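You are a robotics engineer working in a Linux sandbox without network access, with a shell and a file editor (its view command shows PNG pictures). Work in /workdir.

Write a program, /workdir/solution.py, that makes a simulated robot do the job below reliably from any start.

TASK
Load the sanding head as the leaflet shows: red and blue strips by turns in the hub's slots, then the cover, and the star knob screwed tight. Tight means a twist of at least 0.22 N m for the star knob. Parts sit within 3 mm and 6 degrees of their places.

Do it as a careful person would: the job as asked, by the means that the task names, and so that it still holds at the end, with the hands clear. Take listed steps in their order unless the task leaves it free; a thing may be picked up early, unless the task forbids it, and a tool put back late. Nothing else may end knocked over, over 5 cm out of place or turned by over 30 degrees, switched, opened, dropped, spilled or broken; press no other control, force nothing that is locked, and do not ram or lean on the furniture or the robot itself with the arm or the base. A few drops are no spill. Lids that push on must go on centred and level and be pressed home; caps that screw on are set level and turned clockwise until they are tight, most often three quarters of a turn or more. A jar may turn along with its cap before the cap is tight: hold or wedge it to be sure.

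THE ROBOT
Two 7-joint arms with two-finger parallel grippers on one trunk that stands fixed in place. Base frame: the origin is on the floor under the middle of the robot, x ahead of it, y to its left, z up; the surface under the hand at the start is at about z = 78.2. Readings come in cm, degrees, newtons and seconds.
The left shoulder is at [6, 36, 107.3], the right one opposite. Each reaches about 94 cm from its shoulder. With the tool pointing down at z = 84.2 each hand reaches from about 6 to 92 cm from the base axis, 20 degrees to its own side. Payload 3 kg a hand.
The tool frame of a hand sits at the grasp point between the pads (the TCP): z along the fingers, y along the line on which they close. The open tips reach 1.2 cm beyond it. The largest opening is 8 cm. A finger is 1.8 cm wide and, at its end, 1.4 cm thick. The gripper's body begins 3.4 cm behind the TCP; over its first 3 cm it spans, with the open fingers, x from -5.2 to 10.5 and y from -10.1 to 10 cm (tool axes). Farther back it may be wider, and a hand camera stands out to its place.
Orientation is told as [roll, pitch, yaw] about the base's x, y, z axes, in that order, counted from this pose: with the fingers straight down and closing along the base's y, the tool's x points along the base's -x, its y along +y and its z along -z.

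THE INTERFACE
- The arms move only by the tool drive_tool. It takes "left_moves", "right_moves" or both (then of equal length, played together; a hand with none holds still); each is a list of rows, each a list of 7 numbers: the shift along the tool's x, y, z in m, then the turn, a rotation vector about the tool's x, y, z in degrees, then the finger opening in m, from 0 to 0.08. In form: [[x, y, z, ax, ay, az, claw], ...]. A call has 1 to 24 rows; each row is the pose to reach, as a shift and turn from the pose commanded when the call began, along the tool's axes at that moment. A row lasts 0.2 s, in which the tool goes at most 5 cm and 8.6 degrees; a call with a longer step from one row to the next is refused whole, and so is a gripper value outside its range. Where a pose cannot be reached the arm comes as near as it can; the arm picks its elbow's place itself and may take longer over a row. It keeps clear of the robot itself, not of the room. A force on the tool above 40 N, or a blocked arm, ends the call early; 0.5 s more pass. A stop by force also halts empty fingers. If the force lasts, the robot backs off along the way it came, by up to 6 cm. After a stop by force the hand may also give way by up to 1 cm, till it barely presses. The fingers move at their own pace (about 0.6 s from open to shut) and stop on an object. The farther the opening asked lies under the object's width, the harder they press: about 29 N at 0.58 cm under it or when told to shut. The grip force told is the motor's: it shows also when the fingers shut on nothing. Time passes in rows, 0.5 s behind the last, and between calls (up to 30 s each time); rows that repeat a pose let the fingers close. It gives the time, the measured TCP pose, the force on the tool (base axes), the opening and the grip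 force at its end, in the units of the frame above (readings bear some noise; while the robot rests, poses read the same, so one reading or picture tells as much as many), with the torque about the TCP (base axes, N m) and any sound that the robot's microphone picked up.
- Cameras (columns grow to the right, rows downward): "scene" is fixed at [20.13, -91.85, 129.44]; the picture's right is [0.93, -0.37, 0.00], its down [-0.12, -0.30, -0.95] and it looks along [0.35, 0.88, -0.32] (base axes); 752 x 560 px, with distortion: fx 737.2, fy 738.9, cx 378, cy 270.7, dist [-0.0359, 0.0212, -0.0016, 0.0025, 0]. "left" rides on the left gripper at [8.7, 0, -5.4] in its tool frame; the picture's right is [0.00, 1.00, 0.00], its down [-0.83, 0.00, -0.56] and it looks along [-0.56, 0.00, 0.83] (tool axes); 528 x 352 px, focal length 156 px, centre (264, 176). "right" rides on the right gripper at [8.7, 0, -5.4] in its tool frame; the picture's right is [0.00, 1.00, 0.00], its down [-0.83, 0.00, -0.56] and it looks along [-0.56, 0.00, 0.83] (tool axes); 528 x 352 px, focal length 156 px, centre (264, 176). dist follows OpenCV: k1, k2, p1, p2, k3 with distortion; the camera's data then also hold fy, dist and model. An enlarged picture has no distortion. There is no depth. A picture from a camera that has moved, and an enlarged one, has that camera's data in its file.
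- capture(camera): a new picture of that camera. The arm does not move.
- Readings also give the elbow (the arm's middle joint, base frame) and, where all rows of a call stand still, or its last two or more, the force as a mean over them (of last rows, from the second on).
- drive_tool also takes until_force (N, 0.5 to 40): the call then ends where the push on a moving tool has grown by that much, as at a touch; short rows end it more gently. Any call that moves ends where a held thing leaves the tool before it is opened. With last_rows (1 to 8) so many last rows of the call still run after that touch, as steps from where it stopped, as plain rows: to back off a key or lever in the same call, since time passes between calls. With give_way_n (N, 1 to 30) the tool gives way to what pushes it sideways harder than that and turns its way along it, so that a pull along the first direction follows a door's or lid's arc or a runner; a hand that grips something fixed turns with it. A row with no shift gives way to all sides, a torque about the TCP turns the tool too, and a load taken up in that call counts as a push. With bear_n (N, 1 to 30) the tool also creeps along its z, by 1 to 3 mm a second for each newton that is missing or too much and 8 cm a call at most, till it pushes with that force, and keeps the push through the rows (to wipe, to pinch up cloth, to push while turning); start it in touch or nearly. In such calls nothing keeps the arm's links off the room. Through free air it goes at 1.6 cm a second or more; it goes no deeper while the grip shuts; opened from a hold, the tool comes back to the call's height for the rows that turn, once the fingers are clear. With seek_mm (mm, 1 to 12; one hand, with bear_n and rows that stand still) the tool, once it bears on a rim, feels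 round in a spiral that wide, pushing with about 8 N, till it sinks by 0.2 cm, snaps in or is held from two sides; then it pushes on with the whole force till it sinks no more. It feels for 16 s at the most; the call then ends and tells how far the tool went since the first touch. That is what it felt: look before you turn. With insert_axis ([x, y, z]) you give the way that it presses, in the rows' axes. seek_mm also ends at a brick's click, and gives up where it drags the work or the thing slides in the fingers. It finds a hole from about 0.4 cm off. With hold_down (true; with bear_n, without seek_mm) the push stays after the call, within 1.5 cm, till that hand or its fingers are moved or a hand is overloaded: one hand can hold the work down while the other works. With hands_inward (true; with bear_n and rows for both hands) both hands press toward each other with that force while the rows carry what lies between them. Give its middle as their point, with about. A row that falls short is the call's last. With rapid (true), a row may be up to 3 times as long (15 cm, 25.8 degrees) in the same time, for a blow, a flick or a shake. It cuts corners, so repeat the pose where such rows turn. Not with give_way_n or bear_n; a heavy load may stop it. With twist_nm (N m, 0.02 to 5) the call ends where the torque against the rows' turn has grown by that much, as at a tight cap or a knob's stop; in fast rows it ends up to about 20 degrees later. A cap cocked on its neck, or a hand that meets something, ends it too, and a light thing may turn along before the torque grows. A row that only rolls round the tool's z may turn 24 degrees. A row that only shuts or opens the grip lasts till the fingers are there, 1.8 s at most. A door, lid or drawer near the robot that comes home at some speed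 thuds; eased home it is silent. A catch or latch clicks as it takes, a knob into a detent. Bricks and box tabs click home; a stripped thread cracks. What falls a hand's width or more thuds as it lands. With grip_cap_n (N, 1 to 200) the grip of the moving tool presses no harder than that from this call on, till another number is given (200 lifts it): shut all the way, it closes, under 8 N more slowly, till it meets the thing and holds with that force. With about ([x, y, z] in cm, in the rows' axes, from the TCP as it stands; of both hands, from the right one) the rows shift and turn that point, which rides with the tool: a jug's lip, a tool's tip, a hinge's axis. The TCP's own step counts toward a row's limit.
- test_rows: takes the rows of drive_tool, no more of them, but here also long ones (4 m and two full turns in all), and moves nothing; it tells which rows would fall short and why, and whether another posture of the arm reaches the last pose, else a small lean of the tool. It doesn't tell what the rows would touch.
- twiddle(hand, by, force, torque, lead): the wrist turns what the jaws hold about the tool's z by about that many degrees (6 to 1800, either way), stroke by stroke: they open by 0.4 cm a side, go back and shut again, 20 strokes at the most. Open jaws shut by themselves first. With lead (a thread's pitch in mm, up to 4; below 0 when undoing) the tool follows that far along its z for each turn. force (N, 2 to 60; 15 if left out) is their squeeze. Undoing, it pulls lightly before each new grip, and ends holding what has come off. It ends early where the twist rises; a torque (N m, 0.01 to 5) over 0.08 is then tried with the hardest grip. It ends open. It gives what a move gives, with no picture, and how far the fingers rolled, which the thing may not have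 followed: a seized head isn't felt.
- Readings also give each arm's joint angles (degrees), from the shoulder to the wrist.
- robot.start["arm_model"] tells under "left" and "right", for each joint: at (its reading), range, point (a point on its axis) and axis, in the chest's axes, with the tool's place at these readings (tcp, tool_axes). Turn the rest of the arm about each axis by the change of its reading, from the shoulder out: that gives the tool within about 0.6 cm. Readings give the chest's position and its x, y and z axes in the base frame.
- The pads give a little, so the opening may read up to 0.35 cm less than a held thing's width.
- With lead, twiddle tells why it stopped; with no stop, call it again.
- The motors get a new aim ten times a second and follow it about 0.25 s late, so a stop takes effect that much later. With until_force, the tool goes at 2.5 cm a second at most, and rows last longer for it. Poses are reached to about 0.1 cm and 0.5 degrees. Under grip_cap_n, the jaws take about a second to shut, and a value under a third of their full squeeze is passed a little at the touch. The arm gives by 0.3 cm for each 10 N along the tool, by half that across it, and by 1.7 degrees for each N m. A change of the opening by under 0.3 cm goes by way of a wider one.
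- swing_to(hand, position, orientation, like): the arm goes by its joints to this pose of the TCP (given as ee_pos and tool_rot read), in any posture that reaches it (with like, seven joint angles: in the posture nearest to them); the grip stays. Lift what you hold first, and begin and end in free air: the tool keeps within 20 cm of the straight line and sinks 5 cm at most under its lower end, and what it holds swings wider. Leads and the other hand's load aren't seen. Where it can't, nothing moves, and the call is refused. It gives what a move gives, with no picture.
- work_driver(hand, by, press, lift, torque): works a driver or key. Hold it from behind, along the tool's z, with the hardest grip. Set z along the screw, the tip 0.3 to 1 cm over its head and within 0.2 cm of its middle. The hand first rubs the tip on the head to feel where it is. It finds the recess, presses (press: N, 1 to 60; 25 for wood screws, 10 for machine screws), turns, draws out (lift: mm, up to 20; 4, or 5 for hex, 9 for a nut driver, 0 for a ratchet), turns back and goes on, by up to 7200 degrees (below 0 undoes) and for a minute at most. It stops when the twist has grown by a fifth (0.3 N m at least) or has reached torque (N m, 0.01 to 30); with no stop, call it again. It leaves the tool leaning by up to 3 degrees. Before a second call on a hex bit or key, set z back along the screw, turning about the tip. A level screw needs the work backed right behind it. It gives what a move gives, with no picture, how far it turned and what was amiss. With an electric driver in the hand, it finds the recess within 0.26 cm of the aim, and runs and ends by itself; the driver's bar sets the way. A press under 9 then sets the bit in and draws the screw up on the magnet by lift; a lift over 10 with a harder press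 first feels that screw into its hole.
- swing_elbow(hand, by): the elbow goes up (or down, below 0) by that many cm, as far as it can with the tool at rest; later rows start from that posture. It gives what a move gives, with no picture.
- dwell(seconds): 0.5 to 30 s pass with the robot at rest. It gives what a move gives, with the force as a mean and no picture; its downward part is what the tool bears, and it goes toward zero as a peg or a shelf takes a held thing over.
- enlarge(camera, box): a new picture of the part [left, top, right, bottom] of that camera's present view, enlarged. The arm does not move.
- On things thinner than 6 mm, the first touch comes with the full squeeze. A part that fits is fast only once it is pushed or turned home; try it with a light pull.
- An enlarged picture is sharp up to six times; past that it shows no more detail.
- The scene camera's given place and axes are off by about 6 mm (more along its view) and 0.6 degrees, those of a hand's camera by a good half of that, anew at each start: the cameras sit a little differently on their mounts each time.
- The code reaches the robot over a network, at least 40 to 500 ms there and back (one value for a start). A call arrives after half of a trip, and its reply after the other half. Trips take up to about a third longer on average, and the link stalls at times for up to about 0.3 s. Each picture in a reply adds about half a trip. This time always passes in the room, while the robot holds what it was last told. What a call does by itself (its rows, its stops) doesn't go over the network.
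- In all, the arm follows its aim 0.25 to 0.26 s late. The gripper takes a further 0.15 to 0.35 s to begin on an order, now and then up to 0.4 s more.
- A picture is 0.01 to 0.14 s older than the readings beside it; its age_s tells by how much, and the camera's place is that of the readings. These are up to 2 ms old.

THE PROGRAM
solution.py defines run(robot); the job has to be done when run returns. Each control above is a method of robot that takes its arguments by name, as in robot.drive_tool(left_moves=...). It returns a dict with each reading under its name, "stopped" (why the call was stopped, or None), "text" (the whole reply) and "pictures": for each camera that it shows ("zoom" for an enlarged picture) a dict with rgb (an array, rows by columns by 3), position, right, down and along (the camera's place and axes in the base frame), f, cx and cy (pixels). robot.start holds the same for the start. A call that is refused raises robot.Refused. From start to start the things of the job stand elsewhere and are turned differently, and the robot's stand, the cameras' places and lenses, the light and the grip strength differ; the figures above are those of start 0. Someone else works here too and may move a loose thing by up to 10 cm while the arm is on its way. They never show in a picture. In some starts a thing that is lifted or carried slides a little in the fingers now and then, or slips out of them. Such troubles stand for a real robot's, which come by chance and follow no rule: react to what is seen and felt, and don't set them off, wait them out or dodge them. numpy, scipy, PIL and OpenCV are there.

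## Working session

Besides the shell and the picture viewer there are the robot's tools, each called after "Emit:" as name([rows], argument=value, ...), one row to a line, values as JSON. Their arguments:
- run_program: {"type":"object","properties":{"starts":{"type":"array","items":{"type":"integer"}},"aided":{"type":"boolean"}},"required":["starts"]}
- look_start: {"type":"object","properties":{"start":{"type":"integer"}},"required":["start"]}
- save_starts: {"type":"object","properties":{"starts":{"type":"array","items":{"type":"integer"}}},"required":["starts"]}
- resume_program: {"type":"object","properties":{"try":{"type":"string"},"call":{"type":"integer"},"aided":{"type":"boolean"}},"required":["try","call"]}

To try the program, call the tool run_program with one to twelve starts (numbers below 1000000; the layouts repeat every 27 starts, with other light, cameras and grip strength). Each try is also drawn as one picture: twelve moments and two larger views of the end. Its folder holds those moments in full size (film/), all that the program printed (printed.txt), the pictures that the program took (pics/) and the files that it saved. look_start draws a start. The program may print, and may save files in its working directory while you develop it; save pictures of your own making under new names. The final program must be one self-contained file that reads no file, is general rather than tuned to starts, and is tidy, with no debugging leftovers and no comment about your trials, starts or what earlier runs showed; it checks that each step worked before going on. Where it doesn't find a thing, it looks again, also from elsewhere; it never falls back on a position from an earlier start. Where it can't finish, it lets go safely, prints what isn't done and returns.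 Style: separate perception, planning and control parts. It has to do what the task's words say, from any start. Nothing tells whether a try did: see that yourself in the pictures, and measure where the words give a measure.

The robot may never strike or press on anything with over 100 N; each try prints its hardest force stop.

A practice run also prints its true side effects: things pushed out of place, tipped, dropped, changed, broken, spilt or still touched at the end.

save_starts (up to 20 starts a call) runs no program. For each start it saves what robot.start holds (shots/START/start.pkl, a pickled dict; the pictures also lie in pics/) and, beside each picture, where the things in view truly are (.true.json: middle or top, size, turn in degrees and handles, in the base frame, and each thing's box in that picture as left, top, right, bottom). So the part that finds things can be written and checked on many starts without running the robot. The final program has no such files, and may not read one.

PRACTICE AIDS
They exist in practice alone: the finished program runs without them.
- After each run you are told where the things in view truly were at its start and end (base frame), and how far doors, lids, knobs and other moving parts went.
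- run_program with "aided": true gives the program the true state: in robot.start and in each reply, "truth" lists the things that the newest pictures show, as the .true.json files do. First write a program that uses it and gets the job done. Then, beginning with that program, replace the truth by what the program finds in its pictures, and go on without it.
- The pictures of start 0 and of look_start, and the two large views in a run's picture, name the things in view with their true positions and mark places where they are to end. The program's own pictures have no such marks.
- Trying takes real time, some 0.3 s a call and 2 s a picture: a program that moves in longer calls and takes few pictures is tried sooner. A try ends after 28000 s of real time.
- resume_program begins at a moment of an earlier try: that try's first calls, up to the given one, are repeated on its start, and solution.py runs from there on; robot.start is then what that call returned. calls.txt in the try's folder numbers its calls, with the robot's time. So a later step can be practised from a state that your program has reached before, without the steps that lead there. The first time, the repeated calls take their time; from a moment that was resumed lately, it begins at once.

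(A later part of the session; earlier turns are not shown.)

```bash
cd /workdir && cat src/e_job.py
```

```text
# =============================================================================
# The job
# =============================================================================

STAGES = ((RED, BLUE), (METAL,), (BLACK,))
HOVER = 4.5                  # the hand looks at a part from this far above its grasp
WORK_RADIUS = 40.0           # the parts are laid out within about this distance of the hub
STRAY_RADIUS = 20.0          # a lost part is sought first within this distance of where it was
SEATED = 0.2                 # a part this close above its seat counts as home
TIGHT_NM, AIMED_NM = 0.28, 0.36      # the twist that is taken as tight, and the one that is aimed at


class DeadEnd(Exception):
    """The job cannot be finished."""


class Job:
    def __init__(self, robot):
        self.robot = robot
        self.arms = {side: Arm(robot, side) for side in SIDES}
        self.bench = Bench()
        self.busy_side = SIDES[0]
        self.lost_at = {}            # look: where a part of it went missing
        self.false_leads = []        # (look, place) at which a close look found nothing
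        self.hub_lost = False
        self.twist = 0.0

    # ---- Arms ----------------------------------------------------------------

    def park(self, arm):
        if gap(arm.pose, parking_pose(arm.side))[0] > 2:
            arm.travel(parking_pose(arm.side, arm.pose), self.bench.obstacles())
            if arm.elbow[2] < SHOULDERS[arm.side][2] + 24:
                arm.raise_elbow()

    def engage(self, side):
        """The arm on this side, with the other one out of its way."""
        self.busy_side = side
        for arm in self.arms.values():
            if arm.side != side:
                self.park(arm)
        return self.arms[side]

    def sides(self, first=None):
        return sorted(SIDES, key=lambda side: side != (first or self.busy_side))

    # ---- Finding things --------------------------------------------------------

    def close_views(self, side, point, radius):
        arm, obstacles = self.engage(side), self.bench.obstacles()
        poses = viewpoints(side, point, obstacles)
        for pose in poses[::-1] if roll_of(side, arm.pose) > 0 else poses:
            arm.travel(pose, obstacles, FULL_OPENING)
            yield arm.look(round_about(point, radius))

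    def wide_views(self, middle, sides):
        views, obstacles = [], self.bench.obstacles()
        for side in sides:
            arm = self.engage(side)
            for pose in survey_poses(side, middle):
                arm.travel(pose, obstacles, FULL_OPENING)
                views.append(arm.look())
        return views

    def calibrate_on_hub(self, side):
        """Measure the hub and the error of this hand's camera together; tells whether the hub is there."""
        middle, sightings = self.bench.hub.position, []
        for view in self.close_views(side, middle, 5.5):
            hub, fit = best_fit(hub_guesses([view], middle[:2] - 3, middle[:2] + 3, 10, 1), [view], [], LEVEL)
            if fit.outline < 0.6:
                return False
            sightings.append((view, hub))
        self.arms[side].mount_error, self.bench.hub = calibrate(sightings)
        return True

    def find_hub(self):
        views = [View(self.robot.start["pictures"][side]) for side in SIDES]
        for ahead in (None, 60, 72, 50):
            if ahead:
                views = self.wide_views((ahead, 0), self.sides())
            for guess in hub_guesses(views, (40, -40), (90, 40), 5, 2):
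                self.bench.hub = guess
                if all(self.calibrate_on_hub(side) for side in self.sides()):
                    self.bench.middle = self.bench.hub.position
                    return
        raise DeadEnd("the hub was not found")

    def find_hub_again(self):
        bench = self.bench
        last = bench.hub
        views = self.wide_views(last.position, self.sides()[:1])
        guesses = hub_guesses(views, last.position[:2] - 12, last.position[:2] + 12, 5, 2)
        for guess in guesses + [last]:
            bench.hub = last.at(frame(guess.position, last.pose[:3, :3]))
            if self.track_hub(list(self.close_views(self.busy_side, guess.position, 6.5))):
                return
        raise Setback("the hub was not found again")

    def survey(self):
        """Find the strips, the boards, the cover and the knob, and the heights of all else."""
        bench = self.bench
        views = self.wide_views(bench.middle, self.sides())
        bench.loose = standing_strips(views, bench.hub)
        bench.boards = boards_under(bench.loose, bench.hub)
        bench.clutter = relief_from(views).without(bench.things())
        for look in (METAL, BLACK, RED, BLUE):
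            self.seek(look, views, bench.middle, WORK_RADIUS)
        bench.boards = boards_under([thing for thing in bench.loose if in_pocket(thing)], bench.hub)
        bench.clutter = bench.clutter.tidied(bench.things())

    def examine(self, look, place, side):
        """Look closely for a part near a place."""
        thing = recognise(look, list(self.close_views(side, place, 6.0)), self.bench.things(), place)
        if thing:
            self.bench.add(thing)
        else:
            self.false_leads.append((look, place))

    def seek(self, look, views, near, radius):
        """Look closely wherever the wide views hint at a missing part, first within a radius of a point."""
        bench = self.bench
        if not bench.missing(look):
            return
        middle = bench.middle[:2]
        heights = BENCH_Z + np.array([0.6, 1.4, 2.4, 3.5, 5.0, 7.0, 9.3])
        leads = likely_places(look, views, bench.things(), bench.clutter, middle - (36, 50), middle + (22, 50), heights)

        def promise(lead):
            score, place = lead
            tried = sum(kind == look and norm((place - other)[:2]) < 4 for kind, other in self.false_leads)
            return score / (1 + (norm((place - near)[:2]) / radius) ** 4) / (1 + 4 * tried)

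        for _, place in sorted((lead for lead in leads if reachable(lead[1])), key=promise, reverse=True)[:3]:
            if bench.missing(look):
                self.examine(look, place, nearer_side(place))

    def search(self, look, near, radius, shifts=(0,)):
        """Find a missing part by new wide views, taken from so far ahead of the hub."""
        for shift, side in itertools.product(shifts, self.sides(nearer_side(near - self.bench.middle * Y))):
            if self.bench.missing(look):
                self.seek(look, self.wide_views(self.bench.middle + shift * X, [side]), near, radius)

    # ---- Keeping track -----------------------------------------------------------

    def track_hub(self, views, extra=()):
        """Bring the hub's pose up to date from views of its face, or of the cover on it; tells whether it is there."""
        bench = self.bench
        mark = bench.fitted_part(COVER) if COVER in bench.fitted else bench.hub
        seen, fit = track(mark, views, bench.things(but=mark) + list(extra), (1, 1, 0.03, 0.1, 0.1, 5), SHOVED)
        self.hub_lost = fit.outline < 0.6
        if not self.hub_lost:
            yaw = heading((seen if mark is bench.hub else bench.hub).pose[:3, 0])
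            bench.hub = bench.hub.at(frame((*seen.position[:2], HUB_TOP_Z)) @ turn(Z, yaw))
        return not self.hub_lost

    def track_load(self, arm, view):
        """Bring the held part's pose in the fingers up to date."""
        seen, fit = track(arm.held, [view], self.bench.things(), (0.3, 0.05, 0.3, 0.3, 1.0, 0.3), SLID, arm.pose)
        if convincing(fit):
            arm.load = seen.at(inv(arm.pose) @ seen.pose)

    def check_seat(self, number, views):
        """Note whether a seat holds its part, and how far above home it stands."""
        bench, seat = self.bench, SEATS[number]
        bench.fitted.pop(number, None)
        homes = bench.seat_place(number).poses[:4 if number == KNOB else 1]
        guesses = [part(seat.look, raised(home, height)) for home in homes for height in np.arange(0, seat.depth, 0.6)]
        seen, fit = best_fit(guesses, views, bench.things(), (0.03, 0.03, 0.5, 0.3, 0.3, 10 if number == KNOB else 2))
        if convincing(fit):
            bench.fitted[number] = inv(bench.hub.pose) @ seen.pose

    def inspect_head(self, seats):
        """Check these seats from three sides."""
        views = list(self.close_views(self.busy_side, self.bench.hub.position, 8.5))
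        if not self.track_hub(views):
            raise Setback("the hub is not where it was")
        for number in seats:
            self.check_seat(number, views)

    def inspect_seat(self, arm, number):
        """Check a seat from where the hand is, and from three sides unless that shows all to be well."""
        bench = self.bench
        home = part(SEATS[number].look, bench.hub.pose @ SEATS[number].pose)
        self.check_seat(number, [arm.look(np.concatenate([home.corners, home.corners + 2.5 * Z]))])
        if number not in bench.fitted or bench.proud(number) > SEATED:
            bench.fitted.setdefault(number, SEATS[number].pose)
            self.inspect_head([number])

    # ---- Taking a part up and putting it down --------------------------------------

    def sight(self, arm, thing):
        """The loose part as the hand sees it from above."""
        axes = frame(thing.position) @ turn(Z, heading(arm.pose[:3, 1]))
        view = arm.look(np.concatenate([thing.corners + shift for shift in round_about(0, 0.7)]))
        seen, fit = track(thing, [view], self.bench.things(), (1, 1, 0.03, 0.3, 2, 15), SHOVED, axes)
        if not convincing(fit):
            raise Setback(f"the {NAMES[thing.look]} is not where it was")
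        return seen.at(frame(seen.position, thing.pose[:3, :3])) if thing.look == METAL else seen

    def close_on(self, arm, tool, grasp, name):
        """From above, bring the fingers round a part and shut them."""
        stages = (2.8, 0.5), (0.4, 0.45), (-0.55 if grasp.grazing else 0.0, 0.15)
        arm.feel([(backed_off(tool, distance), pace) for distance, pace in stages], 4.0)
        arrived = arm.pose[2, 3] < tool[2, 3] + 0.3
        if arrived:
            arm.open_to(0.0)
        if not arrived or abs(arm.width - grasp.width) > 0.35:
            self.let_go(arm, grasp)
            raise Setback(f"the fingers did not close on the {name}")

    def pick(self, arm, move):
        thing = self.sight(arm, move.thing.at(move.start))
        self.bench.note_pocket(thing)
        self.close_on(arm, thing.pose @ move.grasp.tool, move.grasp, NAMES[thing.look])
        in_hand = inv(move.grasp.tool)
        in_hand[[0, 2], 3] = (inv(arm.pose) @ thing.pose)[[0, 2], 3]      # the pads centre and square it
        arm.load = thing.at(in_hand)
        arm.rise(2.4)

    def aim(self, arm, place, goal):
        """Look at the held part and at the hub; gives the part's goal, which moves with the hub if it is a seat."""
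        hub = self.bench.hub
        if place.seat is None:
            self.track_load(arm, arm.look(arm.held.corners))
            return goal
        view = arm.look(np.concatenate([arm.held.corners, round_about(hub.position, 3.7)]))
        self.track_load(arm, view)
        if not self.track_hub([view], [arm.held]):
            raise Setback("the hub is not where it was")
        return self.bench.hub.pose @ inv(hub.pose) @ goal

    def put(self, arm, place, goal):
        """Bring the held part into a place, as deep as the fingers allow."""
        obstacles = self.bench.obstacles()
        for _ in range(3):
            above = raised(goal @ inv(arm.load.pose), place.depth + 1.0)
            arm.travel(raised(above, obstacles.lift_to_travel(arm.side, above, arm.width)), obstacles)
            goal = self.aim(arm, place, goal)
            home = goal @ inv(arm.load.pose)
            short = np.clip(obstacles.tight.overlap(finger_points(home, arm.width + 1.0)), 0, place.leeway)
            went_in = arm.insert(home, place.depth, short)
            if arm.holds_fast() if place.seat == KNOB else went_in:
                return
            arm.rise(home[2, 3] + place.depth + 1.0 - arm.pose[2, 3])
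        raise Setback(f"the {NAMES[arm.load.look]} did not go into its place")

    def let_go(self, arm, grasp):
        arm.open_to(grasp.opening)
        arm.withdraw(HOVER)

    def put_back(self, arm, move):
        """Return a held part to where it was taken from."""
        try:
            self.put(arm, Place(move.start[None], POCKET_DEPTH * in_pocket(move.thing), 0.5), move.start)
        except Setback as setback:
            print(f"Setback: {setback}.")
        if arm.load:
            arm.feel([(raised(arm.pose, BENCH_Z - arm.pose[2, 3]), 0.3)], 3.0)
            self.let_go(arm, move.grasp)

    def transfer(self, move):
        """Take a part to its seat or to a stopover."""
        bench, look, seat = self.bench, move.thing.look, move.place.seat
        arm = self.engage(move.side)
        try:
            arm.travel(backed_off(move.start @ move.grasp.tool, HOVER), bench.obstacles(), move.grasp.opening)
            bench.loose.remove(move.thing)
            self.pick(arm, move)
            self.put(arm, move.place, move.goal)
        except Setback:
            if arm.load or arm.opening:
                bench.failures.append((move.goal if arm.load else move.start) @ move.grasp.tool)
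            if arm.load:
                self.put_back(arm, move)
            raise
        finally:
            self.lost_at[look] = arm.pose[:3, 3]
        if seat is None:
            bench.loose.append(move.thing.at(move.goal))
            self.let_go(arm, move.grasp)
        else:
            bench.fitted[seat] = inv(bench.hub.pose) @ arm.held.pose
            self.let_go(arm, move.grasp)
            self.inspect_seat(arm, seat)

    def drag(self, plan):
        """Draw a fallen part into the open, and see how it then lies."""
        bench, look = self.bench, plan.thing.look
        arm, place = self.engage(plan.side), plan.thing.position + plan.shift
        bench.failures.append(plan.tool)         # should the part stay, the next try takes another way
        arm.travel(raised(plan.tool, 2.0), bench.obstacles(), 0.0)
        bench.loose.remove(plan.thing)
        self.lost_at[look] = place
        if arm.feel([(raised(plan.tool, -1.0), 0.15)], 2.0) and arm.pose[2, 3] < plan.tool[2, 3] + 0.5:
            arm.drag(plan.shift)
        arm.withdraw(HOVER)
        self.examine(look, place, arm.side)

    def carry(self, plan):
        """Lift the head just off the bench and set it down elsewhere."""
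        bench, arm = self.bench, self.engage(plan.side)
        bench.failures.append(plan.tool)
        arm.travel(raised(plan.tool, HOVER), bench.obstacles(), plan.grasp.opening)
        self.close_on(arm, plan.tool, plan.grasp, "head")
        try:
            arm.carry(plan.shift)
        finally:
            bench.hub = bench.hub.at(frame((arm.pose - plan.tool)[:3, 3] * (1, 1, 0)) @ bench.hub.pose)
            self.let_go(arm, plan.grasp)
            self.inspect_head(list(bench.fitted))

    # ---- Bringing fitted parts home ------------------------------------------------

    def press_home(self, number):
        """Push down a part that sticks above its seat."""
        bench = self.bench
        way = pressing_pose(bench, number)
        if way is None:
            raise DeadEnd(f"no hand can press the {NAMES[SEATS[number].look]} home")
        arm, tool = self.engage(way[0]), way[1]
        bench.failures.append(tool)
        arm.travel(raised(tool, bench.proud(number) + 1.0), bench.obstacles(), 0.0)
        arm.feel([(raised(tool, -0.3), 0.25)], 12.0)
        arm.withdraw(HOVER)
        self.inspect_head([number])

    def screw_tight(self):
        """Run the threaded knob down on the cover and tighten it."""
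        bench = self.bench
        way = screwing_pose(bench)
        if way is None:
            raise DeadEnd("no hand can turn the star knob")
        arm, tool = self.engage(way[0]), way[1]
        bench.failures.append(tool)
        arm.travel(eased(arm.side, raised(tool, 2.5)), bench.obstacles(), SCREWING.opening)
        try:
            if arm.feel([(eased(arm.side, raised(tool, 1.2)), 0.3), (tool, 0.2)], 4.0):
                raise Setback("the fingers met something beside the star knob")
            if arm.spin_down():
                arm.open_to(0.0)
                if arm.width > SCREWING.width - 0.35:
                    self.twist = arm.tighten(AIMED_NM)
        finally:
            self.let_go(arm, SCREWING)
        self.inspect_head([KNOB])

    # ---- All in order ----------------------------------------------------------------

    def is_home(self, number):
        fitted = number in self.bench.fitted and self.bench.proud(number) <= SEATED
        return fitted and (number != KNOB or self.twist >= TIGHT_NM)

    def advance(self, looks):
        """Take the next step with the parts of these looks; tells whether there was one."""
        bench = self.bench
        for number in sorted(bench.fitted):
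            if SEATS[number].look in looks and not self.is_home(number):
                self.screw_tight() if number == KNOB else self.press_home(number)
                return True
        for look in looks:
            if look in self.lost_at:
                self.search(look, self.lost_at.pop(look), STRAY_RADIUS)
        action = next_action(bench, looks)
        if action:
            {Move: self.transfer, Drag: self.drag, Carry: self.carry}[type(action)](action)
        return action is not None

    def take_stock(self, looks):
        """Forget where the loose parts of these looks lie, and look for them in the head and all over the bench."""
        bench = self.bench
        self.inspect_head([number for look in looks for number in bench.open_seats(look)])
        for look in looks:
            bench.loose = [thing for thing in bench.loose if thing.look != look]
            self.search(look, bench.middle, WORK_RADIUS, shifts=(4, -14, -5))

    def return_head(self):
        """Put the head back where it stood, if it was carried aside and has a handle."""
        bench = self.bench
        plan = norm(bench.hub.position - bench.middle) > 2.5 and carry_head(bench, bench.middle)
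        if plan:
            self.carry(plan)

    def complete(self, looks):
        """Bring all parts of these looks home, and look the head over."""
        seats = [number for number, seat in enumerate(SEATS) if seat.look in looks]
        stock_takings = returns = 0
        for _ in range(4 * len(seats) + 15):
            try:
                if self.hub_lost:
                    self.find_hub_again()
                if all(map(self.is_home, seats)):
                    returns += 1
                    if returns <= 3:
                        self.return_head()
                    self.inspect_head(seats)
                    if all(map(self.is_home, seats)):
                        return
                elif not self.advance(looks):
                    if stock_takings == 2:
                        break
                    stock_takings += 1
                    self.take_stock(looks)
            except Setback as setback:
                print(f"Setback: {setback}.")
        raise DeadEnd("no way was found to go on")

    def work(self):
        self.find_hub()
        self.survey()
        for looks in STAGES:
            self.complete(looks)

    def finish(self):
        """Take the hands away, and tell how the job stands."""
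        for side in self.sides():
            try:
                self.park(self.arms[side])
            except Setback as setback:
                print(f"Setback: {setback}.")
        undone = [NAMES[seat.look] + (f" in slot {number + 1}" if number < SLOTS else "")
                  for number, seat in enumerate(SEATS) if not self.is_home(number)]
        print("Not done: " + ", ".join(undone) + "." if undone else
              f"Done: all parts are home, and the star knob is tightened to {self.twist:.2f} N m.")


def run(robot):
    job = Job(robot)
    try:
        job.work()
    except (DeadEnd, Setback, robot.Refused) as reason:
        print(f"Giving up: {reason}.")
    job.finish()
```

```bash
cd /workdir && cat src/a_models.py; cat hook.py; cat mc.py; cat t5.py
```

```text
"""Load the sanding head: five red strips, five blue strips, the cover, the star knob.

The file has five parts: models, perception, planning, control and the job.
Lengths are in cm, angles in degrees, poses are 4 x 4 matrices in the base frame.
"""
import copy
import itertools
import math
from collections import namedtuple
from functools import cached_property

import cv2
import numpy as np
from numpy.linalg import inv, norm
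from scipy import ndimage
from scipy.optimize import least_squares, linear_sum_assignment
from scipy.spatial import ConvexHull
from scipy.spatial.transform import Rotation

# =============================================================================
# Models: geometry helpers and the shapes of the parts and of the gripper
# =============================================================================

X, Y, Z = np.eye(3)

BENCH_Z = 78.2
HUB_TOP_Z = BENCH_Z + 8.6
POCKET_Z = BENCH_Z + 3.35    # middle of a strip that stands in its pocket
POCKET_DEPTH = 1.4
POCKET_PITCH = 4.6
SLOTS = 10
SLOT_DEPTH = 5.0
SEAT_RADIUS = 5.32           # from the hub's axis to the middle of a seated strip
STUD_HEIGHT = 2.7
STRIP_HEIGHT = 4.9
COVER_HEIGHT = 1.6
KNOB_HEIGHT = 2.6

NOTHING, RED, BLUE, BLACK, METAL, PLAIN = range(6)   # how a surface looks


def unit(v):
    return v / (norm(v, axis=-1, keepdims=True) + 1e-12)


def dot(a, b):
    return (a * b).sum(-1)


def frame(position=(0, 0, 0), rotation=np.eye(3)):
    pose = np.eye(4)
    pose[:3, :3], pose[:3, 3] = rotation, position
    return pose


def turn(axis, degrees=1.0):
    return frame(rotation=Rotation.from_rotvec(np.multiply(axis, degrees), degrees=True).as_matrix())


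def nudge(change):
    """The pose given by a shift and a rotation vector."""
    return frame(change[:3]) @ turn(change[3:])


def rotation_vector(pose):
    return Rotation.from_matrix(pose[:3, :3]).as_rotvec(degrees=True)


def raised(pose, height):
    return frame(height * Z) @ pose


def gap(a, b):
    """The distance and the angle between two poses."""
    return norm(a[:3, 3] - b[:3, 3]), norm(rotation_vector(inv(a) @ b))


def apply(pose, points):
    return np.asarray(points) @ pose[:3, :3].T + pose[:3, 3]


def heading(vector):
    return math.degrees(math.atan2(vector[1], vector[0]))


def wrapped(degrees, period=360.0):
    return (degrees + period / 2) % period - period / 2


def polar(radius, degrees):
    angle = np.radians(degrees)
    return radius * np.stack([np.cos(angle), np.sin(angle)], -1)


def round_about(point, radius):
    return point + np.column_stack([polar(radius, np.arange(0, 360, 10)), np.zeros(36)])


def lattice(*axes):
    return np.stack(np.meshgrid(*axes, indexing="ij"), -1).reshape(-1, len(axes)).astype(float)


def both(half):
    return -half, half


def prism(outline, low, high):
    return np.array([[x, y, z] for x, y in outline for z in (low, high)])


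def cylinder(radius, low, high, sides=36):
    return prism(polar(radius, np.arange(sides) * 360 / sides), low, high)


Edges = namedtuple("Edges", "points tangents normal_a normal_b")


class Shape:
    """A union of convex pieces, each given as (corners, look).

    The edges of `traced` pieces are sought in pictures; `bulk` pieces only take up room.
    """

    def __init__(self, traced, bulk=(), spacing=0.15):
        pieces = list(traced) + list(bulk)
        self.hulls = [ConvexHull(corners) for corners, _ in pieces]
        self.looks = np.array([look for _, look in pieces])
        faces = [np.unique(hull.equations.round(5), axis=0) for hull in self.hulls]
        self.planes = np.concatenate(faces)
        self.starts = np.cumsum([0] + [len(f) for f in faces[:-1]])
        self.corners = np.concatenate([corners for corners, _ in pieces])
        self.radius = norm(self.corners, axis=1).max()
        samples = [self._edge_samples(k, spacing) for k in range(len(traced))]
        self.edges = Edges(*np.concatenate(samples).transpose(1, 0, 2)) if samples else None

    def _edge_samples(self, piece, spacing):
        hull, rows = self.hulls[piece], []
        for i, neighbours in enumerate(hull.neighbors):
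            for k, j in enumerate(neighbours):
                a, b = hull.points[np.delete(hull.simplices[i], k)]
                normal_a, normal_b = hull.equations[[i, j], :3]
                if i < j and normal_a @ normal_b < 0.9999 and norm(b - a) > 0.05:
                    count = max(1, round(norm(b - a) / spacing))
                    rows += [[a + (b - a) * (n + 0.5) / count, unit(b - a), normal_a, normal_b]
                             for n in range(count)]
        rows = np.array(rows)
        outside = np.maximum.reduceat(rows[:, 0] @ self.planes[:, :3].T + self.planes[:, 3], self.starts, 1)
        alike = (self.looks == self.looks[piece]) & (np.arange(len(self.looks)) != piece)
        return rows[(outside[:, alike] > 0.001).all(1)]

    def cast(self, origin, rays):
        """For unit rays from one origin: the distance to the first hit, and its look."""
        slope = (rays @ self.planes[:, :3].T).astype(np.float32)
        slope[slope == 0] = 1e-9
        reach = -(self.planes[:, :3] @ origin + self.planes[:, 3]).astype(np.float32) / slope
        enter = np.maximum.reduceat(np.where(slope < 0, reach, 0), self.starts, 1)
        leave = np.minimum.reduceat(np.where(slope > 0, reach, np.inf), self.starts, 1)
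        enter[enter >= leave] = np.inf
        distance = enter.min(1)
        return distance, np.where(np.isfinite(distance), self.looks[enter.argmin(1)], NOTHING)

    def depth(self, points):
        """How deep inside the shape each point lies; negative outside."""
        return -np.maximum.reduceat(points @ self.planes[:, :3].T + self.planes[:, 3], self.starts, 1).min(1)

    def skin(self, spacing):
        """Points spread over the surface, the corners among them."""
        points = []
        for hull in self.hulls:
            for a, b, c in hull.points[hull.simplices]:
                steps = np.linspace(0, 1, 2 + int(3 * max(norm(b - a), norm(c - a)) / spacing))
                shares = lattice(steps, steps)
                points.append(a + shares[shares.sum(1) <= 1.001] @ np.array([b - a, c - a]))
        points = np.concatenate(points)
        kept = np.unique(np.round(points / spacing), axis=0, return_index=True)[1]
        return np.concatenate([self.corners, points[kept]])


class Thing:
    """A shape at a pose, with the look by which it is told from its background."""

    def __init__(self, shape, pose, look=PLAIN):
        self.shape, self.pose, self.look = shape, pose, look

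    @property
    def position(self):
        return self.pose[:3, 3]

    @property
    def corners(self):
        return apply(self.pose, self.shape.corners)

    def at(self, pose):
        return Thing(self.shape, pose, self.look)


def first_hit(things, origin, rays):
    """Distance and look of the first surface that each unit ray meets."""
    distance, look = np.full(len(rays), np.inf), np.full(len(rays), NOTHING)
    for thing in things:
        offset = thing.position - origin
        near = np.flatnonzero(offset @ offset - (rays @ offset) ** 2 < thing.shape.radius ** 2)
        if len(near):
            rotation = thing.pose[:3, :3]
            found, looks = thing.shape.cast(-offset @ rotation, rays[near] @ rotation)
            closer = found < distance[near]
            distance[near[closer]], look[near[closer]] = found[closer], looks[closer]
    return distance, look


def strip_shape(colour):
    """Origin in the middle, x from the T-foot to the outer edge, z along the foot."""
    foot = [lattice((-2.6, -2.2), both(0.45), both(2.2)), lattice((-2.48, -2.32), both(0.33), both(2.45))]
    neck = [lattice((-2.3, -1.6), both(0.15), both(2.2)), lattice((-2.3, -1.6), both(0.06), both(2.45))]
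    spine = lattice((-1.6, -0.7), both(0.35), both(2.45))
    flaps = [lattice((-0.7, 2.1), (0.265 * side, 0.325 * side), both(2.42)) for side in (-1, 1)]
    core = lattice((-0.7, 2.59), both(0.265), both(2.435))
    painted = [np.concatenate(foot), np.concatenate(neck), spine] + flaps
    return Shape([(piece, colour) for piece in painted] + [(core, PLAIN)])


def hub_shape():
    """Origin in the middle of the top face, x through a slot."""
    back, shoulder, neck = (2.675, 0.485), (3.145, 0.485), (3.145, 0.215)
    web = [back, shoulder, polar(3.14, 18), polar(2.6, 18)]
    lip = [neck, shoulder, polar(3.14, 18), *polar(3.6, np.linspace(3.42, 18, 4))]
    spins = [turn(Z, 360 / SLOTS * k) @ np.diag([1, side, 1, 1]) for k in range(SLOTS) for side in (-1, 1)]
    face = [apply(spin, prism(outline, -0.004, 0)) for spin in spins for outline in (web, lip)]
    face.append(np.concatenate([apply(spin, prism([back], -0.004, 0)) for spin in spins]))
    bulk = [(cylinder(3.58, -SLOT_DEPTH, -0.01), PLAIN), (cylinder(3.9, -7.0, -SLOT_DEPTH, 18), PLAIN),
            (cylinder(6.0, -8.6, -7.0, 24), BLACK), (cylinder(0.42, 0, STUD_HEIGHT, 12), PLAIN)]
    return Shape([(piece, METAL) for piece in face], bulk, spacing=0.25)


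def cover_shape():
    """Origin in the middle, z toward the boss. Its rims mirror the bench and so look plain."""
    faces = [cylinder(3.7, -0.402, -0.398), cylinder(1.4, 0.798, 0.802), cylinder(3.7, -0.802, -0.798)]
    hole = cylinder(0.45, -0.806, 0.806, 18)
    bulk = [cylinder(3.7, -0.8, -0.4), cylinder(1.4, -0.4, 0.8)]
    return Shape([(face, METAL) for face in faces] + [(hole, PLAIN)], [(piece, PLAIN) for piece in bulk], 0.3)


def knob_shape():
    """Origin in the middle, z toward the star, x through the tip of a lobe."""
    lobe = np.concatenate([polar(0.48, np.linspace(-56, 56, 6)) + (1.61, 0), polar(1.53, np.array([-30, 30]))])
    bar = prism(np.concatenate([lobe, -lobe]), 0.15, 1.29)
    pieces = [apply(turn(Z, angle), bar) for angle in (0, 60, 120)] + [cylinder(0.97, -1.3, 0.2, 18)]
    return Shape([(piece, BLACK) for piece in pieces])


def board_shape(side):
    """Origin and axes of the strip in the middle pocket; the plate extends along side * x."""
    floor = -STRIP_HEIGHT / 2
    rise = (floor, floor + POCKET_DEPTH)
    walls = [lattice(both(3.3), (0.55 * s, 1.03 * s), rise) for s in (-1, 1)]
    walls += [lattice((2.8 * s, 3.3 * s), both(1.03), rise) for s in (-1, 1)]
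    pockets = [wall + k * POCKET_PITCH * Y for k in range(-2, 3) for wall in walls]
    plate = lattice((-6.0 * side, 15.0 * side), both(12.0), (BENCH_Z - POCKET_Z, floor))
    return Shape([], [(piece, PLAIN) for piece in pockets + [plate]])


def finger_shape():
    """In the tool's axes, with the pad's face at y = 0."""
    tip = lattice(both(0.88), (0, 1.42), (-0.6, 1.17))
    link = np.concatenate([lattice(both(0.9), (0.8, 1.42), [-0.6]), lattice(both(1.05), (1.7, 2.5), [-2.35])])
    root = lattice(both(1.05), (1.15, 2.5), (-3.4, -2.35))
    return Shape([], [(piece, PLAIN) for piece in (tip, link, root)])


def hand_shapes():
    """The gripper's body, and the body with its box, camera and wrist."""
    body = np.concatenate([lattice(both(1.9), both(10.1), [-3.4]), lattice(both(2.9), both(10.3), [-10])])
    box = lattice((-5.2, -2.5), both(1.8), (-8.4, -4.7))
    camera = np.array([[x, y, z] for y in both(1.4)
                       for x, z in ((9.4, -5.1), (10.6, -7.2), (8.6, -8.6), (7.2, -6.4), (2.8, -9.4))])
    wrist = [cylinder(4.6, -11.0, -10.0, 12), cylinder(8.8, -13.0, -11.0, 12)]
    return Shape([], [(body, PLAIN)]), Shape([], [(piece, PLAIN) for piece in [body, box, camera] + wrist])


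SHAPES = {RED: strip_shape(RED), BLUE: strip_shape(BLUE), METAL: cover_shape(), BLACK: knob_shape()}
NAMES = {RED: "red strip", BLUE: "blue strip", METAL: "cover", BLACK: "star knob"}
PART_SKINS = {look: shape.skin(1.0) for look, shape in SHAPES.items()}
HUB = hub_shape()
BOARDS = {side: board_shape(side) for side in (-1, 1)}
FINGER = finger_shape()
PALM, HAND = hand_shapes()


def part(look, pose):
    return Thing(SHAPES[look], pose, look)


def finger_poses(opening):
    return [turn(Z, angle) @ frame(opening / 2 * Y) for angle in (0, 180)]


def gripper_things(tool, opening):
    return [Thing(PALM, tool)] + [Thing(FINGER, tool @ pose) for pose in finger_poses(opening)]


def slot_seat(slot):
    """The pose of a seated strip in the hub's frame."""
    return turn(Z, 360 / SLOTS * slot) @ frame((SEAT_RADIUS, 0, STRIP_HEIGHT / 2 - SLOT_DEPTH))


COVER_SEAT = frame(COVER_HEIGHT / 2 * Z)
KNOB_SEAT = frame((COVER_HEIGHT + KNOB_HEIGHT / 2) * Z)


# ---- development hook (not part of the final program) ----
import pickle as _pk, time as _tm, sys as _sy, traceback as _tb, io as _io
np.set_printoptions(precision=2, suppress=True, linewidth=170)
_LOG = open('log.txt', 'w'); _T0 = _tm.time(); _S = dict(n=0, t=0, truth=None); _RF = open('rec.pkl', 'wb')
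class _Rec(list):
    def append(s, r): _P(_RF).dump(r); _RF.flush(); list.append(s, 0)
_REC = _Rec()
_SH = {'hub': HUB, 'finger': FINGER, 'palm': PALM, **{f's{k}': v for k, v in SHAPES.items()}, **{f'b{k}': v for k, v in BOARDS.items()}}
class _P(_pk.Pickler):
    def persistent_id(self, o):
        if isinstance(o, Shape): return [k for k, v in _SH.items() if v is o][0]
    def reducer_override(self, o):
        if isinstance(o, View): return dict, ([('_', 'View')] + [(k, v) for k, v in o.__dict__.items() if k not in ('lab', 'tones')],)
        if isinstance(o, Thing): return dict, ([('_', 'Thing')] + list(o.__dict__.items()),)
        if isinstance(o, Relief): return dict, ([('_', 'Relief'), ('heights', o.heights.astype(np.float16))],)
        if isinstance(o, tuple) and hasattr(o, '_fields'): return dict, ([('_', type(o).__name__)] + list(o._asdict().items()),)
        return NotImplemented
def _L(*a): print(f"[{_S['n']} t{_S['t']:.0f} r{_tm.time()-_T0:.0f}]", *a, file=_LOG, flush=True)
def _D(t): return f"{'hub' if t.shape is HUB else NAMES[t.look][:4]} {t.position} yaw {heading(t.pose[:3,0]):.1f} tilt {np.degrees(np.arccos(np.clip(t.pose[2,2],-1,1))):.1f}"
_print = print
def print(*a, **k):
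    if 'file' not in k: _print(f"[{_S['n']}]", '>>>', *a, file=_LOG, flush=True); a = (f"[{_S['n']}]",) + a
    _print(*a, **k)
def _true(t):
    name = 'slotted hub' if t.shape is HUB else {RED: 'red', BLUE: 'blue', METAL: 'cover', BLACK: 'knob'}[t.look]
    T = _S['truth']; T = T.get('things') if isinstance(T, dict) else T
    c = [x for x in T or [] if name in x['name']]
    if not c: return ''
    x = min(c, key=lambda x: norm(x['centre'] - t.position)); return f" | err {t.position - x['centre']} true yaw {x['yaw']} tilt {x['tilt']}"
_bf = best_fit
def best_fit(guesses, views, others, slack=FREE, about=None):
    t, f = _bf(guesses, views, others, slack, about); who = _sy._getframe(1).f_code.co_name
    if who == 'track': who = _sy._getframe(2).f_code.co_name + ('+' if len(guesses) > 1 else '')
    if who not in ('standing_strips',):
        _REC.append(('fit', who, _S['n'], guesses, views, list(others), slack, about, t, _S['truth']))
        d = min((gap(g.pose, t.pose) for g in guesses))
        _L(f'  #{len(_REC)-1} {who}', _D(t), '(%.2f %.2f %.2f)' % tuple(f), 'moved %.2f %.1f' % d + _true(t))
    return t, f
_lp = likely_places
def likely_places(*a):
    r = _lp(*a); _REC.append(('places', '', _S['n'], a, _S['truth'])); _L(f'  #{len(_REC)-1} places', a[0], [(round(float(a),2),*np.round(b,1).tolist()) for a,b in r[:6]]); return r
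_rc = recognise
def recognise(*a):
    _REC.append(('recognise', '', _S['n'], a, _S['truth'])); _L(f'  #{len(_REC)-1} recognise'); return _rc(*a)
_nm = next_action
def next_action(bench, look):
    _REC.append(('plan', '', _S['n'], {k: (v.copy() if isinstance(v, (list, dict)) else v) for k, v in bench.__dict__.items()}, look, {s: a.mount_error for s, a in _S['job'].arms.items()}))
    t = _tm.time(); m = _nm(bench, look); t = _tm.time() - t; ln = lambda t: np.degrees(np.arccos(-t[2, 2].clip(-1, 1)))
    stray = [_D(x) for x in bench.loose if x.look in look and not in_pocket(x) and x is not getattr(m, 'thing', None)]
    if isinstance(m, Move):
        g = m.grasp; t0 = m.start @ g.tool; t1 = m.goal @ g.tool
        _L(f"PLAN #{len(_REC)-1} {m.side} w{g.width:.1f} c{g.cost} {_D(m.thing)} -> {m.place.seat if m.place.seat is not None else _D(m.thing.at(m.goal))} lean {ln(t0):.0f}/{ln(t1):.0f} spare {posture_at(m.side,t0).spare:.1f}/{posture_at(m.side,t1).spare:.1f} roll {roll_of(m.side,t0):.0f}/{roll_of(m.side,t1):.0f} {t:.0f}s", *(['STUCK', stray] if stray else []))
    elif isinstance(m, Carry): _L(f'PLAN #{len(_REC)-1} CARRY', m.side, m.shift, ln(m.tool), f'{t:.0f}s', stray)
    elif m: _L(f"PLAN #{len(_REC)-1} DRAG {m.side} {_D(m.thing)} by {m.shift} lean {ln(m.tool):.0f} {t:.0f}s")
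    else: _L(f'PLAN #{len(_REC)-1} none', look, *(['STUCK', stray] if stray else []))
    return m
class _Robot:
    def __init__(s, r): s._r = r; s.start = r.start; s.Refused = r.Refused
    def __getattr__(s, name):
        def call(**k):
            try: o = getattr(s._r, name)(**k)
            except s.Refused as e: _L('REFUSED', name, e); raise
            _S['n'] += 1; _S['t'] = o.get('time_s', _S['t'])
            if o.get('truth'): _S['truth'] = o['truth']
            if name not in ('enlarge', 'capture'):
                side = k.get('hand') or ('left' if 'left_moves' in k else 'right'); f = _sy._getframe(1); who = []
                L = f.f_back.f_locals; err = ''
                if 'batch' in L: err = np.array(o[side + '_ee_pos']) - L['batch'][-1][:3, 3]
                while f and f.f_code.co_name not in ('work', 'advance', 'complete', 'run'): who += [f.f_code.co_name] * (f.f_code.co_name[0] not in '_<'); f = f.f_back
                _L('   ', '<'.join(who[:3]), side[0], len(k.get(side + '_moves', [])), o[side + '_ee_pos'], 'e', err, 'w', o[side + '_width'], 'F', o[side + '_force'], 'M', o[side + '_moment'], 'q7 %.0f elb %.0f' % (o[side + '_joint angles'][6], o[side + '_elbow'][2]), (o['stopped'] or '')[:50], 'SHORT' if 'out of reach' in o['text'] else '', ' '.join(l for l in o['text'].splitlines() if 'sound' in l.lower() or 'thud' in l or 'click' in l or 'crack' in l or 'felt' in l))
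            return o
        return call
_ji = Job.__init__
def _init(self, robot): _ji(self, robot); _S['job'] = self
Job.__init__ = _init
_run = run
def run(robot):
    try: _run(_Robot(robot))
    except Exception: print(_tb.format_exc()[-1200:])
    _L('mounts', [(s, a.mount_error[:3, 3], rotation_vector(a.mount_error)) for s, a in _S['job'].arms.items()])
    print('calls', _S['n'], 'robot s', _S['t'], 'real s', round(_tm.time() - _T0), 'cpu', round(_tm.process_time()), 'MB', __import__('resource').getrusage(0).ru_maxrss // 1024)
from t5 import *
from scipy.optimize import minimize
import copy
def settle(look,xy,relief,rng):
    skin=SHAPES[look].skin(0.35); R0=frame(rotation=Rotation.random(random_state=rng).as_matrix())
    f=lambda v:relief.overlap(apply(frame((*xy,0))@turn(v)@R0,skin))
    v=np.zeros(3)
    for _ in range(3): v=minimize(f,v,method='Nelder-Mead',options=dict(initial_simplex=v+np.r_[np.zeros((1,3)),8*np.eye(3)],xatol=.1,fatol=.002)).x
    return part(look,frame((*xy,f(v)))@turn(v)@R0)
def case(seed):
    rng=np.random.default_rng(seed); s=int(rng.integers(27)); b=bench_of(s); hub=b.hub.position
    kind=seed%4; look=(RED,BLUE,METAL,BLACK)[kind]
    nf={RED:int(rng.integers(5)),BLUE:5+int(rng.integers(5)),METAL:10,BLACK:11}[look]
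    for n in (list(rng.permutation([0,2,4,6,8]))+list(rng.permutation([1,3,5,7,9]))+[10])[:nf]:
        t=min(b.loose_parts(SEATS[n].look),key=lambda t:t.position[0]); b.loose.remove(t); b.note_pocket(t); b.fitted[int(n)]=SEATS[n].pose
    t=min(b.loose_parts(look),key=lambda t:t.position[0]); b.loose.remove(t); b.note_pocket(t)
    relief=b.clutter.including(b.things())
    while True:
        xy=(t.position+rng.random()*(hub-t.position))[:2]+rng.normal(0,4,2)
        th=settle(look,xy,relief,rng)
        if look in(RED,BLUE) and rng.random()<0.2:
            p=frame((*xy,0))@turn(Z,rng.random()*360)@turn(Y,rng.choice([0,90,-90])); z=relief.overlap(apply(p,SHAPES[look].skin(0.3))); th=part(look,raised(p,z))
            if z>81.8: continue
        if th.position[2]<82.3: break
    b.loose.append(th); return s,b,th
if __name__=='__main__':
  for seed in map(int,sys.argv[1:]):
    s,b,th=case(seed); looks=[l for l in STAGES if th.look in l][0]; log=[]; d0=f'{NAMES[th.look][:4]} {th.position.round(1)} up {th.pose[2,:3].round(1)}'; ok=False
    for _ in range(16):
        m=next_action(b,looks)
        if m is None: break
        log.append('C' if isinstance(m,Carry) else 'D' if isinstance(m,Drag) else '.' if in_pocket(m.thing) and m.thing is not th else 'S' if m.place.seat is None else 'F')
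        do(b,m)
        if getattr(m,'thing',0) is th:
            if log[-1]=='F': ok=True; break
            th=b.loose[-1]
    print(seed,'ok' if ok else 'FAIL',''.join(log),'start',s,b.hub.position[:2],d0,*([] if ok else ['end',th.position.round(1)]),flush=True)
from dev import *
import sys
def bench_of(s):
    T=truth(s); b=Bench()
    st=[part(RED if 'red' in t['name'] else BLUE,frame(t['centre'][:2]+[POCKET_Z])@turn(Z,t['yaw'])) for t in T if 'strip' in t['name']]
    h=[t['centre'] for t in T if t['name']=='slotted hub']
    m=np.mean([a.position for a in st],0); c=h[0][:2] if h else (round((m[0]-2.5)/5)*5+2.5,round(m[1]/5)*5)
    b.hub=Thing(HUB,frame((*c,86.8))@turn(Z,-90),METAL); b.boards=boards_under(st,b.hub); b.loose=st; b.middle=b.hub.position
    b.clutter=Relief().including([Thing(Shape([],[(lattice((17.5,30),(-12,30),[-8.6]).tolist()+lattice((25,30),(-12,30),[18]).tolist(),PLAIN)]),frame(b.middle))])
    for t in T:
        if 'cover' in t['name']: b.loose.append(part(METAL,frame(t['centre'])))
        if 'knob' in t['name']: b.loose.append(part(BLACK,frame(t['centre'])@turn(Z,t['yaw'])@turn(X,t['tilt'])))
    return b
ln=lambda t:np.degrees(np.arccos(-t[2,2].clip(-1,1)))
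def M(m):
    if isinstance(m,Drag): return f"DRAG {m.side[0]} {m.thing.position.round(1)} by {m.shift.round(1)} lean {ln(m.tool):.0f}"
    g=m.grasp; t0=m.start@g.tool; t1=m.goal@g.tool
    return f"{m.side[0]} w{g.width:.1f} c{g.cost} ({m.thing.position[0]:.0f},{m.thing.position[1]:.0f})->{m.place.seat if m.place.seat is not None else D(m.thing.at(m.goal))} lean {ln(t0):.0f}/{ln(t1):.0f} sp {posture_at(m.side,t0).spare:.1f}/{posture_at(m.side,t1).spare:.1f}"
def do(b,m):
    if isinstance(m,Carry): b.hub=b.hub.at(frame(m.shift)@b.hub.pose); return
    b.loose.remove(m.thing)
    if isinstance(m,Drag): b.loose.append(m.thing.at(frame(m.shift)@m.thing.pose)); return
    if in_pocket(m.thing): b.note_pocket(m.thing)
    if m.place.seat is None: b.loose.append(m.thing.at(m.goal))
    else: b.fitted[m.place.seat]=SEATS[m.place.seat].pose
if __name__=='__main__':
  for s in map(int,sys.argv[1:]):
    b=bench_of(s); t=time.time(); print('start',s,b.hub.position); n=0
    order=''
    for looks in STAGES:
        for _ in range(22):
            if not any(map(b.open_seats,looks)): break
            m=next_action(b,looks)
            if m is None: print('   NONE',looks,len(b.loose)); break
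            n+=1; look=m.thing.look; order+=NAMES[look][0]
            if isinstance(m,Drag) or m.place.seat is None or look==BLACK: print('  ',NAMES[look][:4],M(m))
            do(b,m)
    if KNOB in b.fitted:
        b.fitted[KNOB]=raised(b.fitted[KNOB],0.7); r=screwing_pose(b); print('   screw',r and (r[0],posture_at(*r).spare.round(2),roll_of(*r).round()), 'press',[bool(pressing_pose(b,k)) for k in (10,)])
    print('  moves',n,order,'time',time.time()-t)
```

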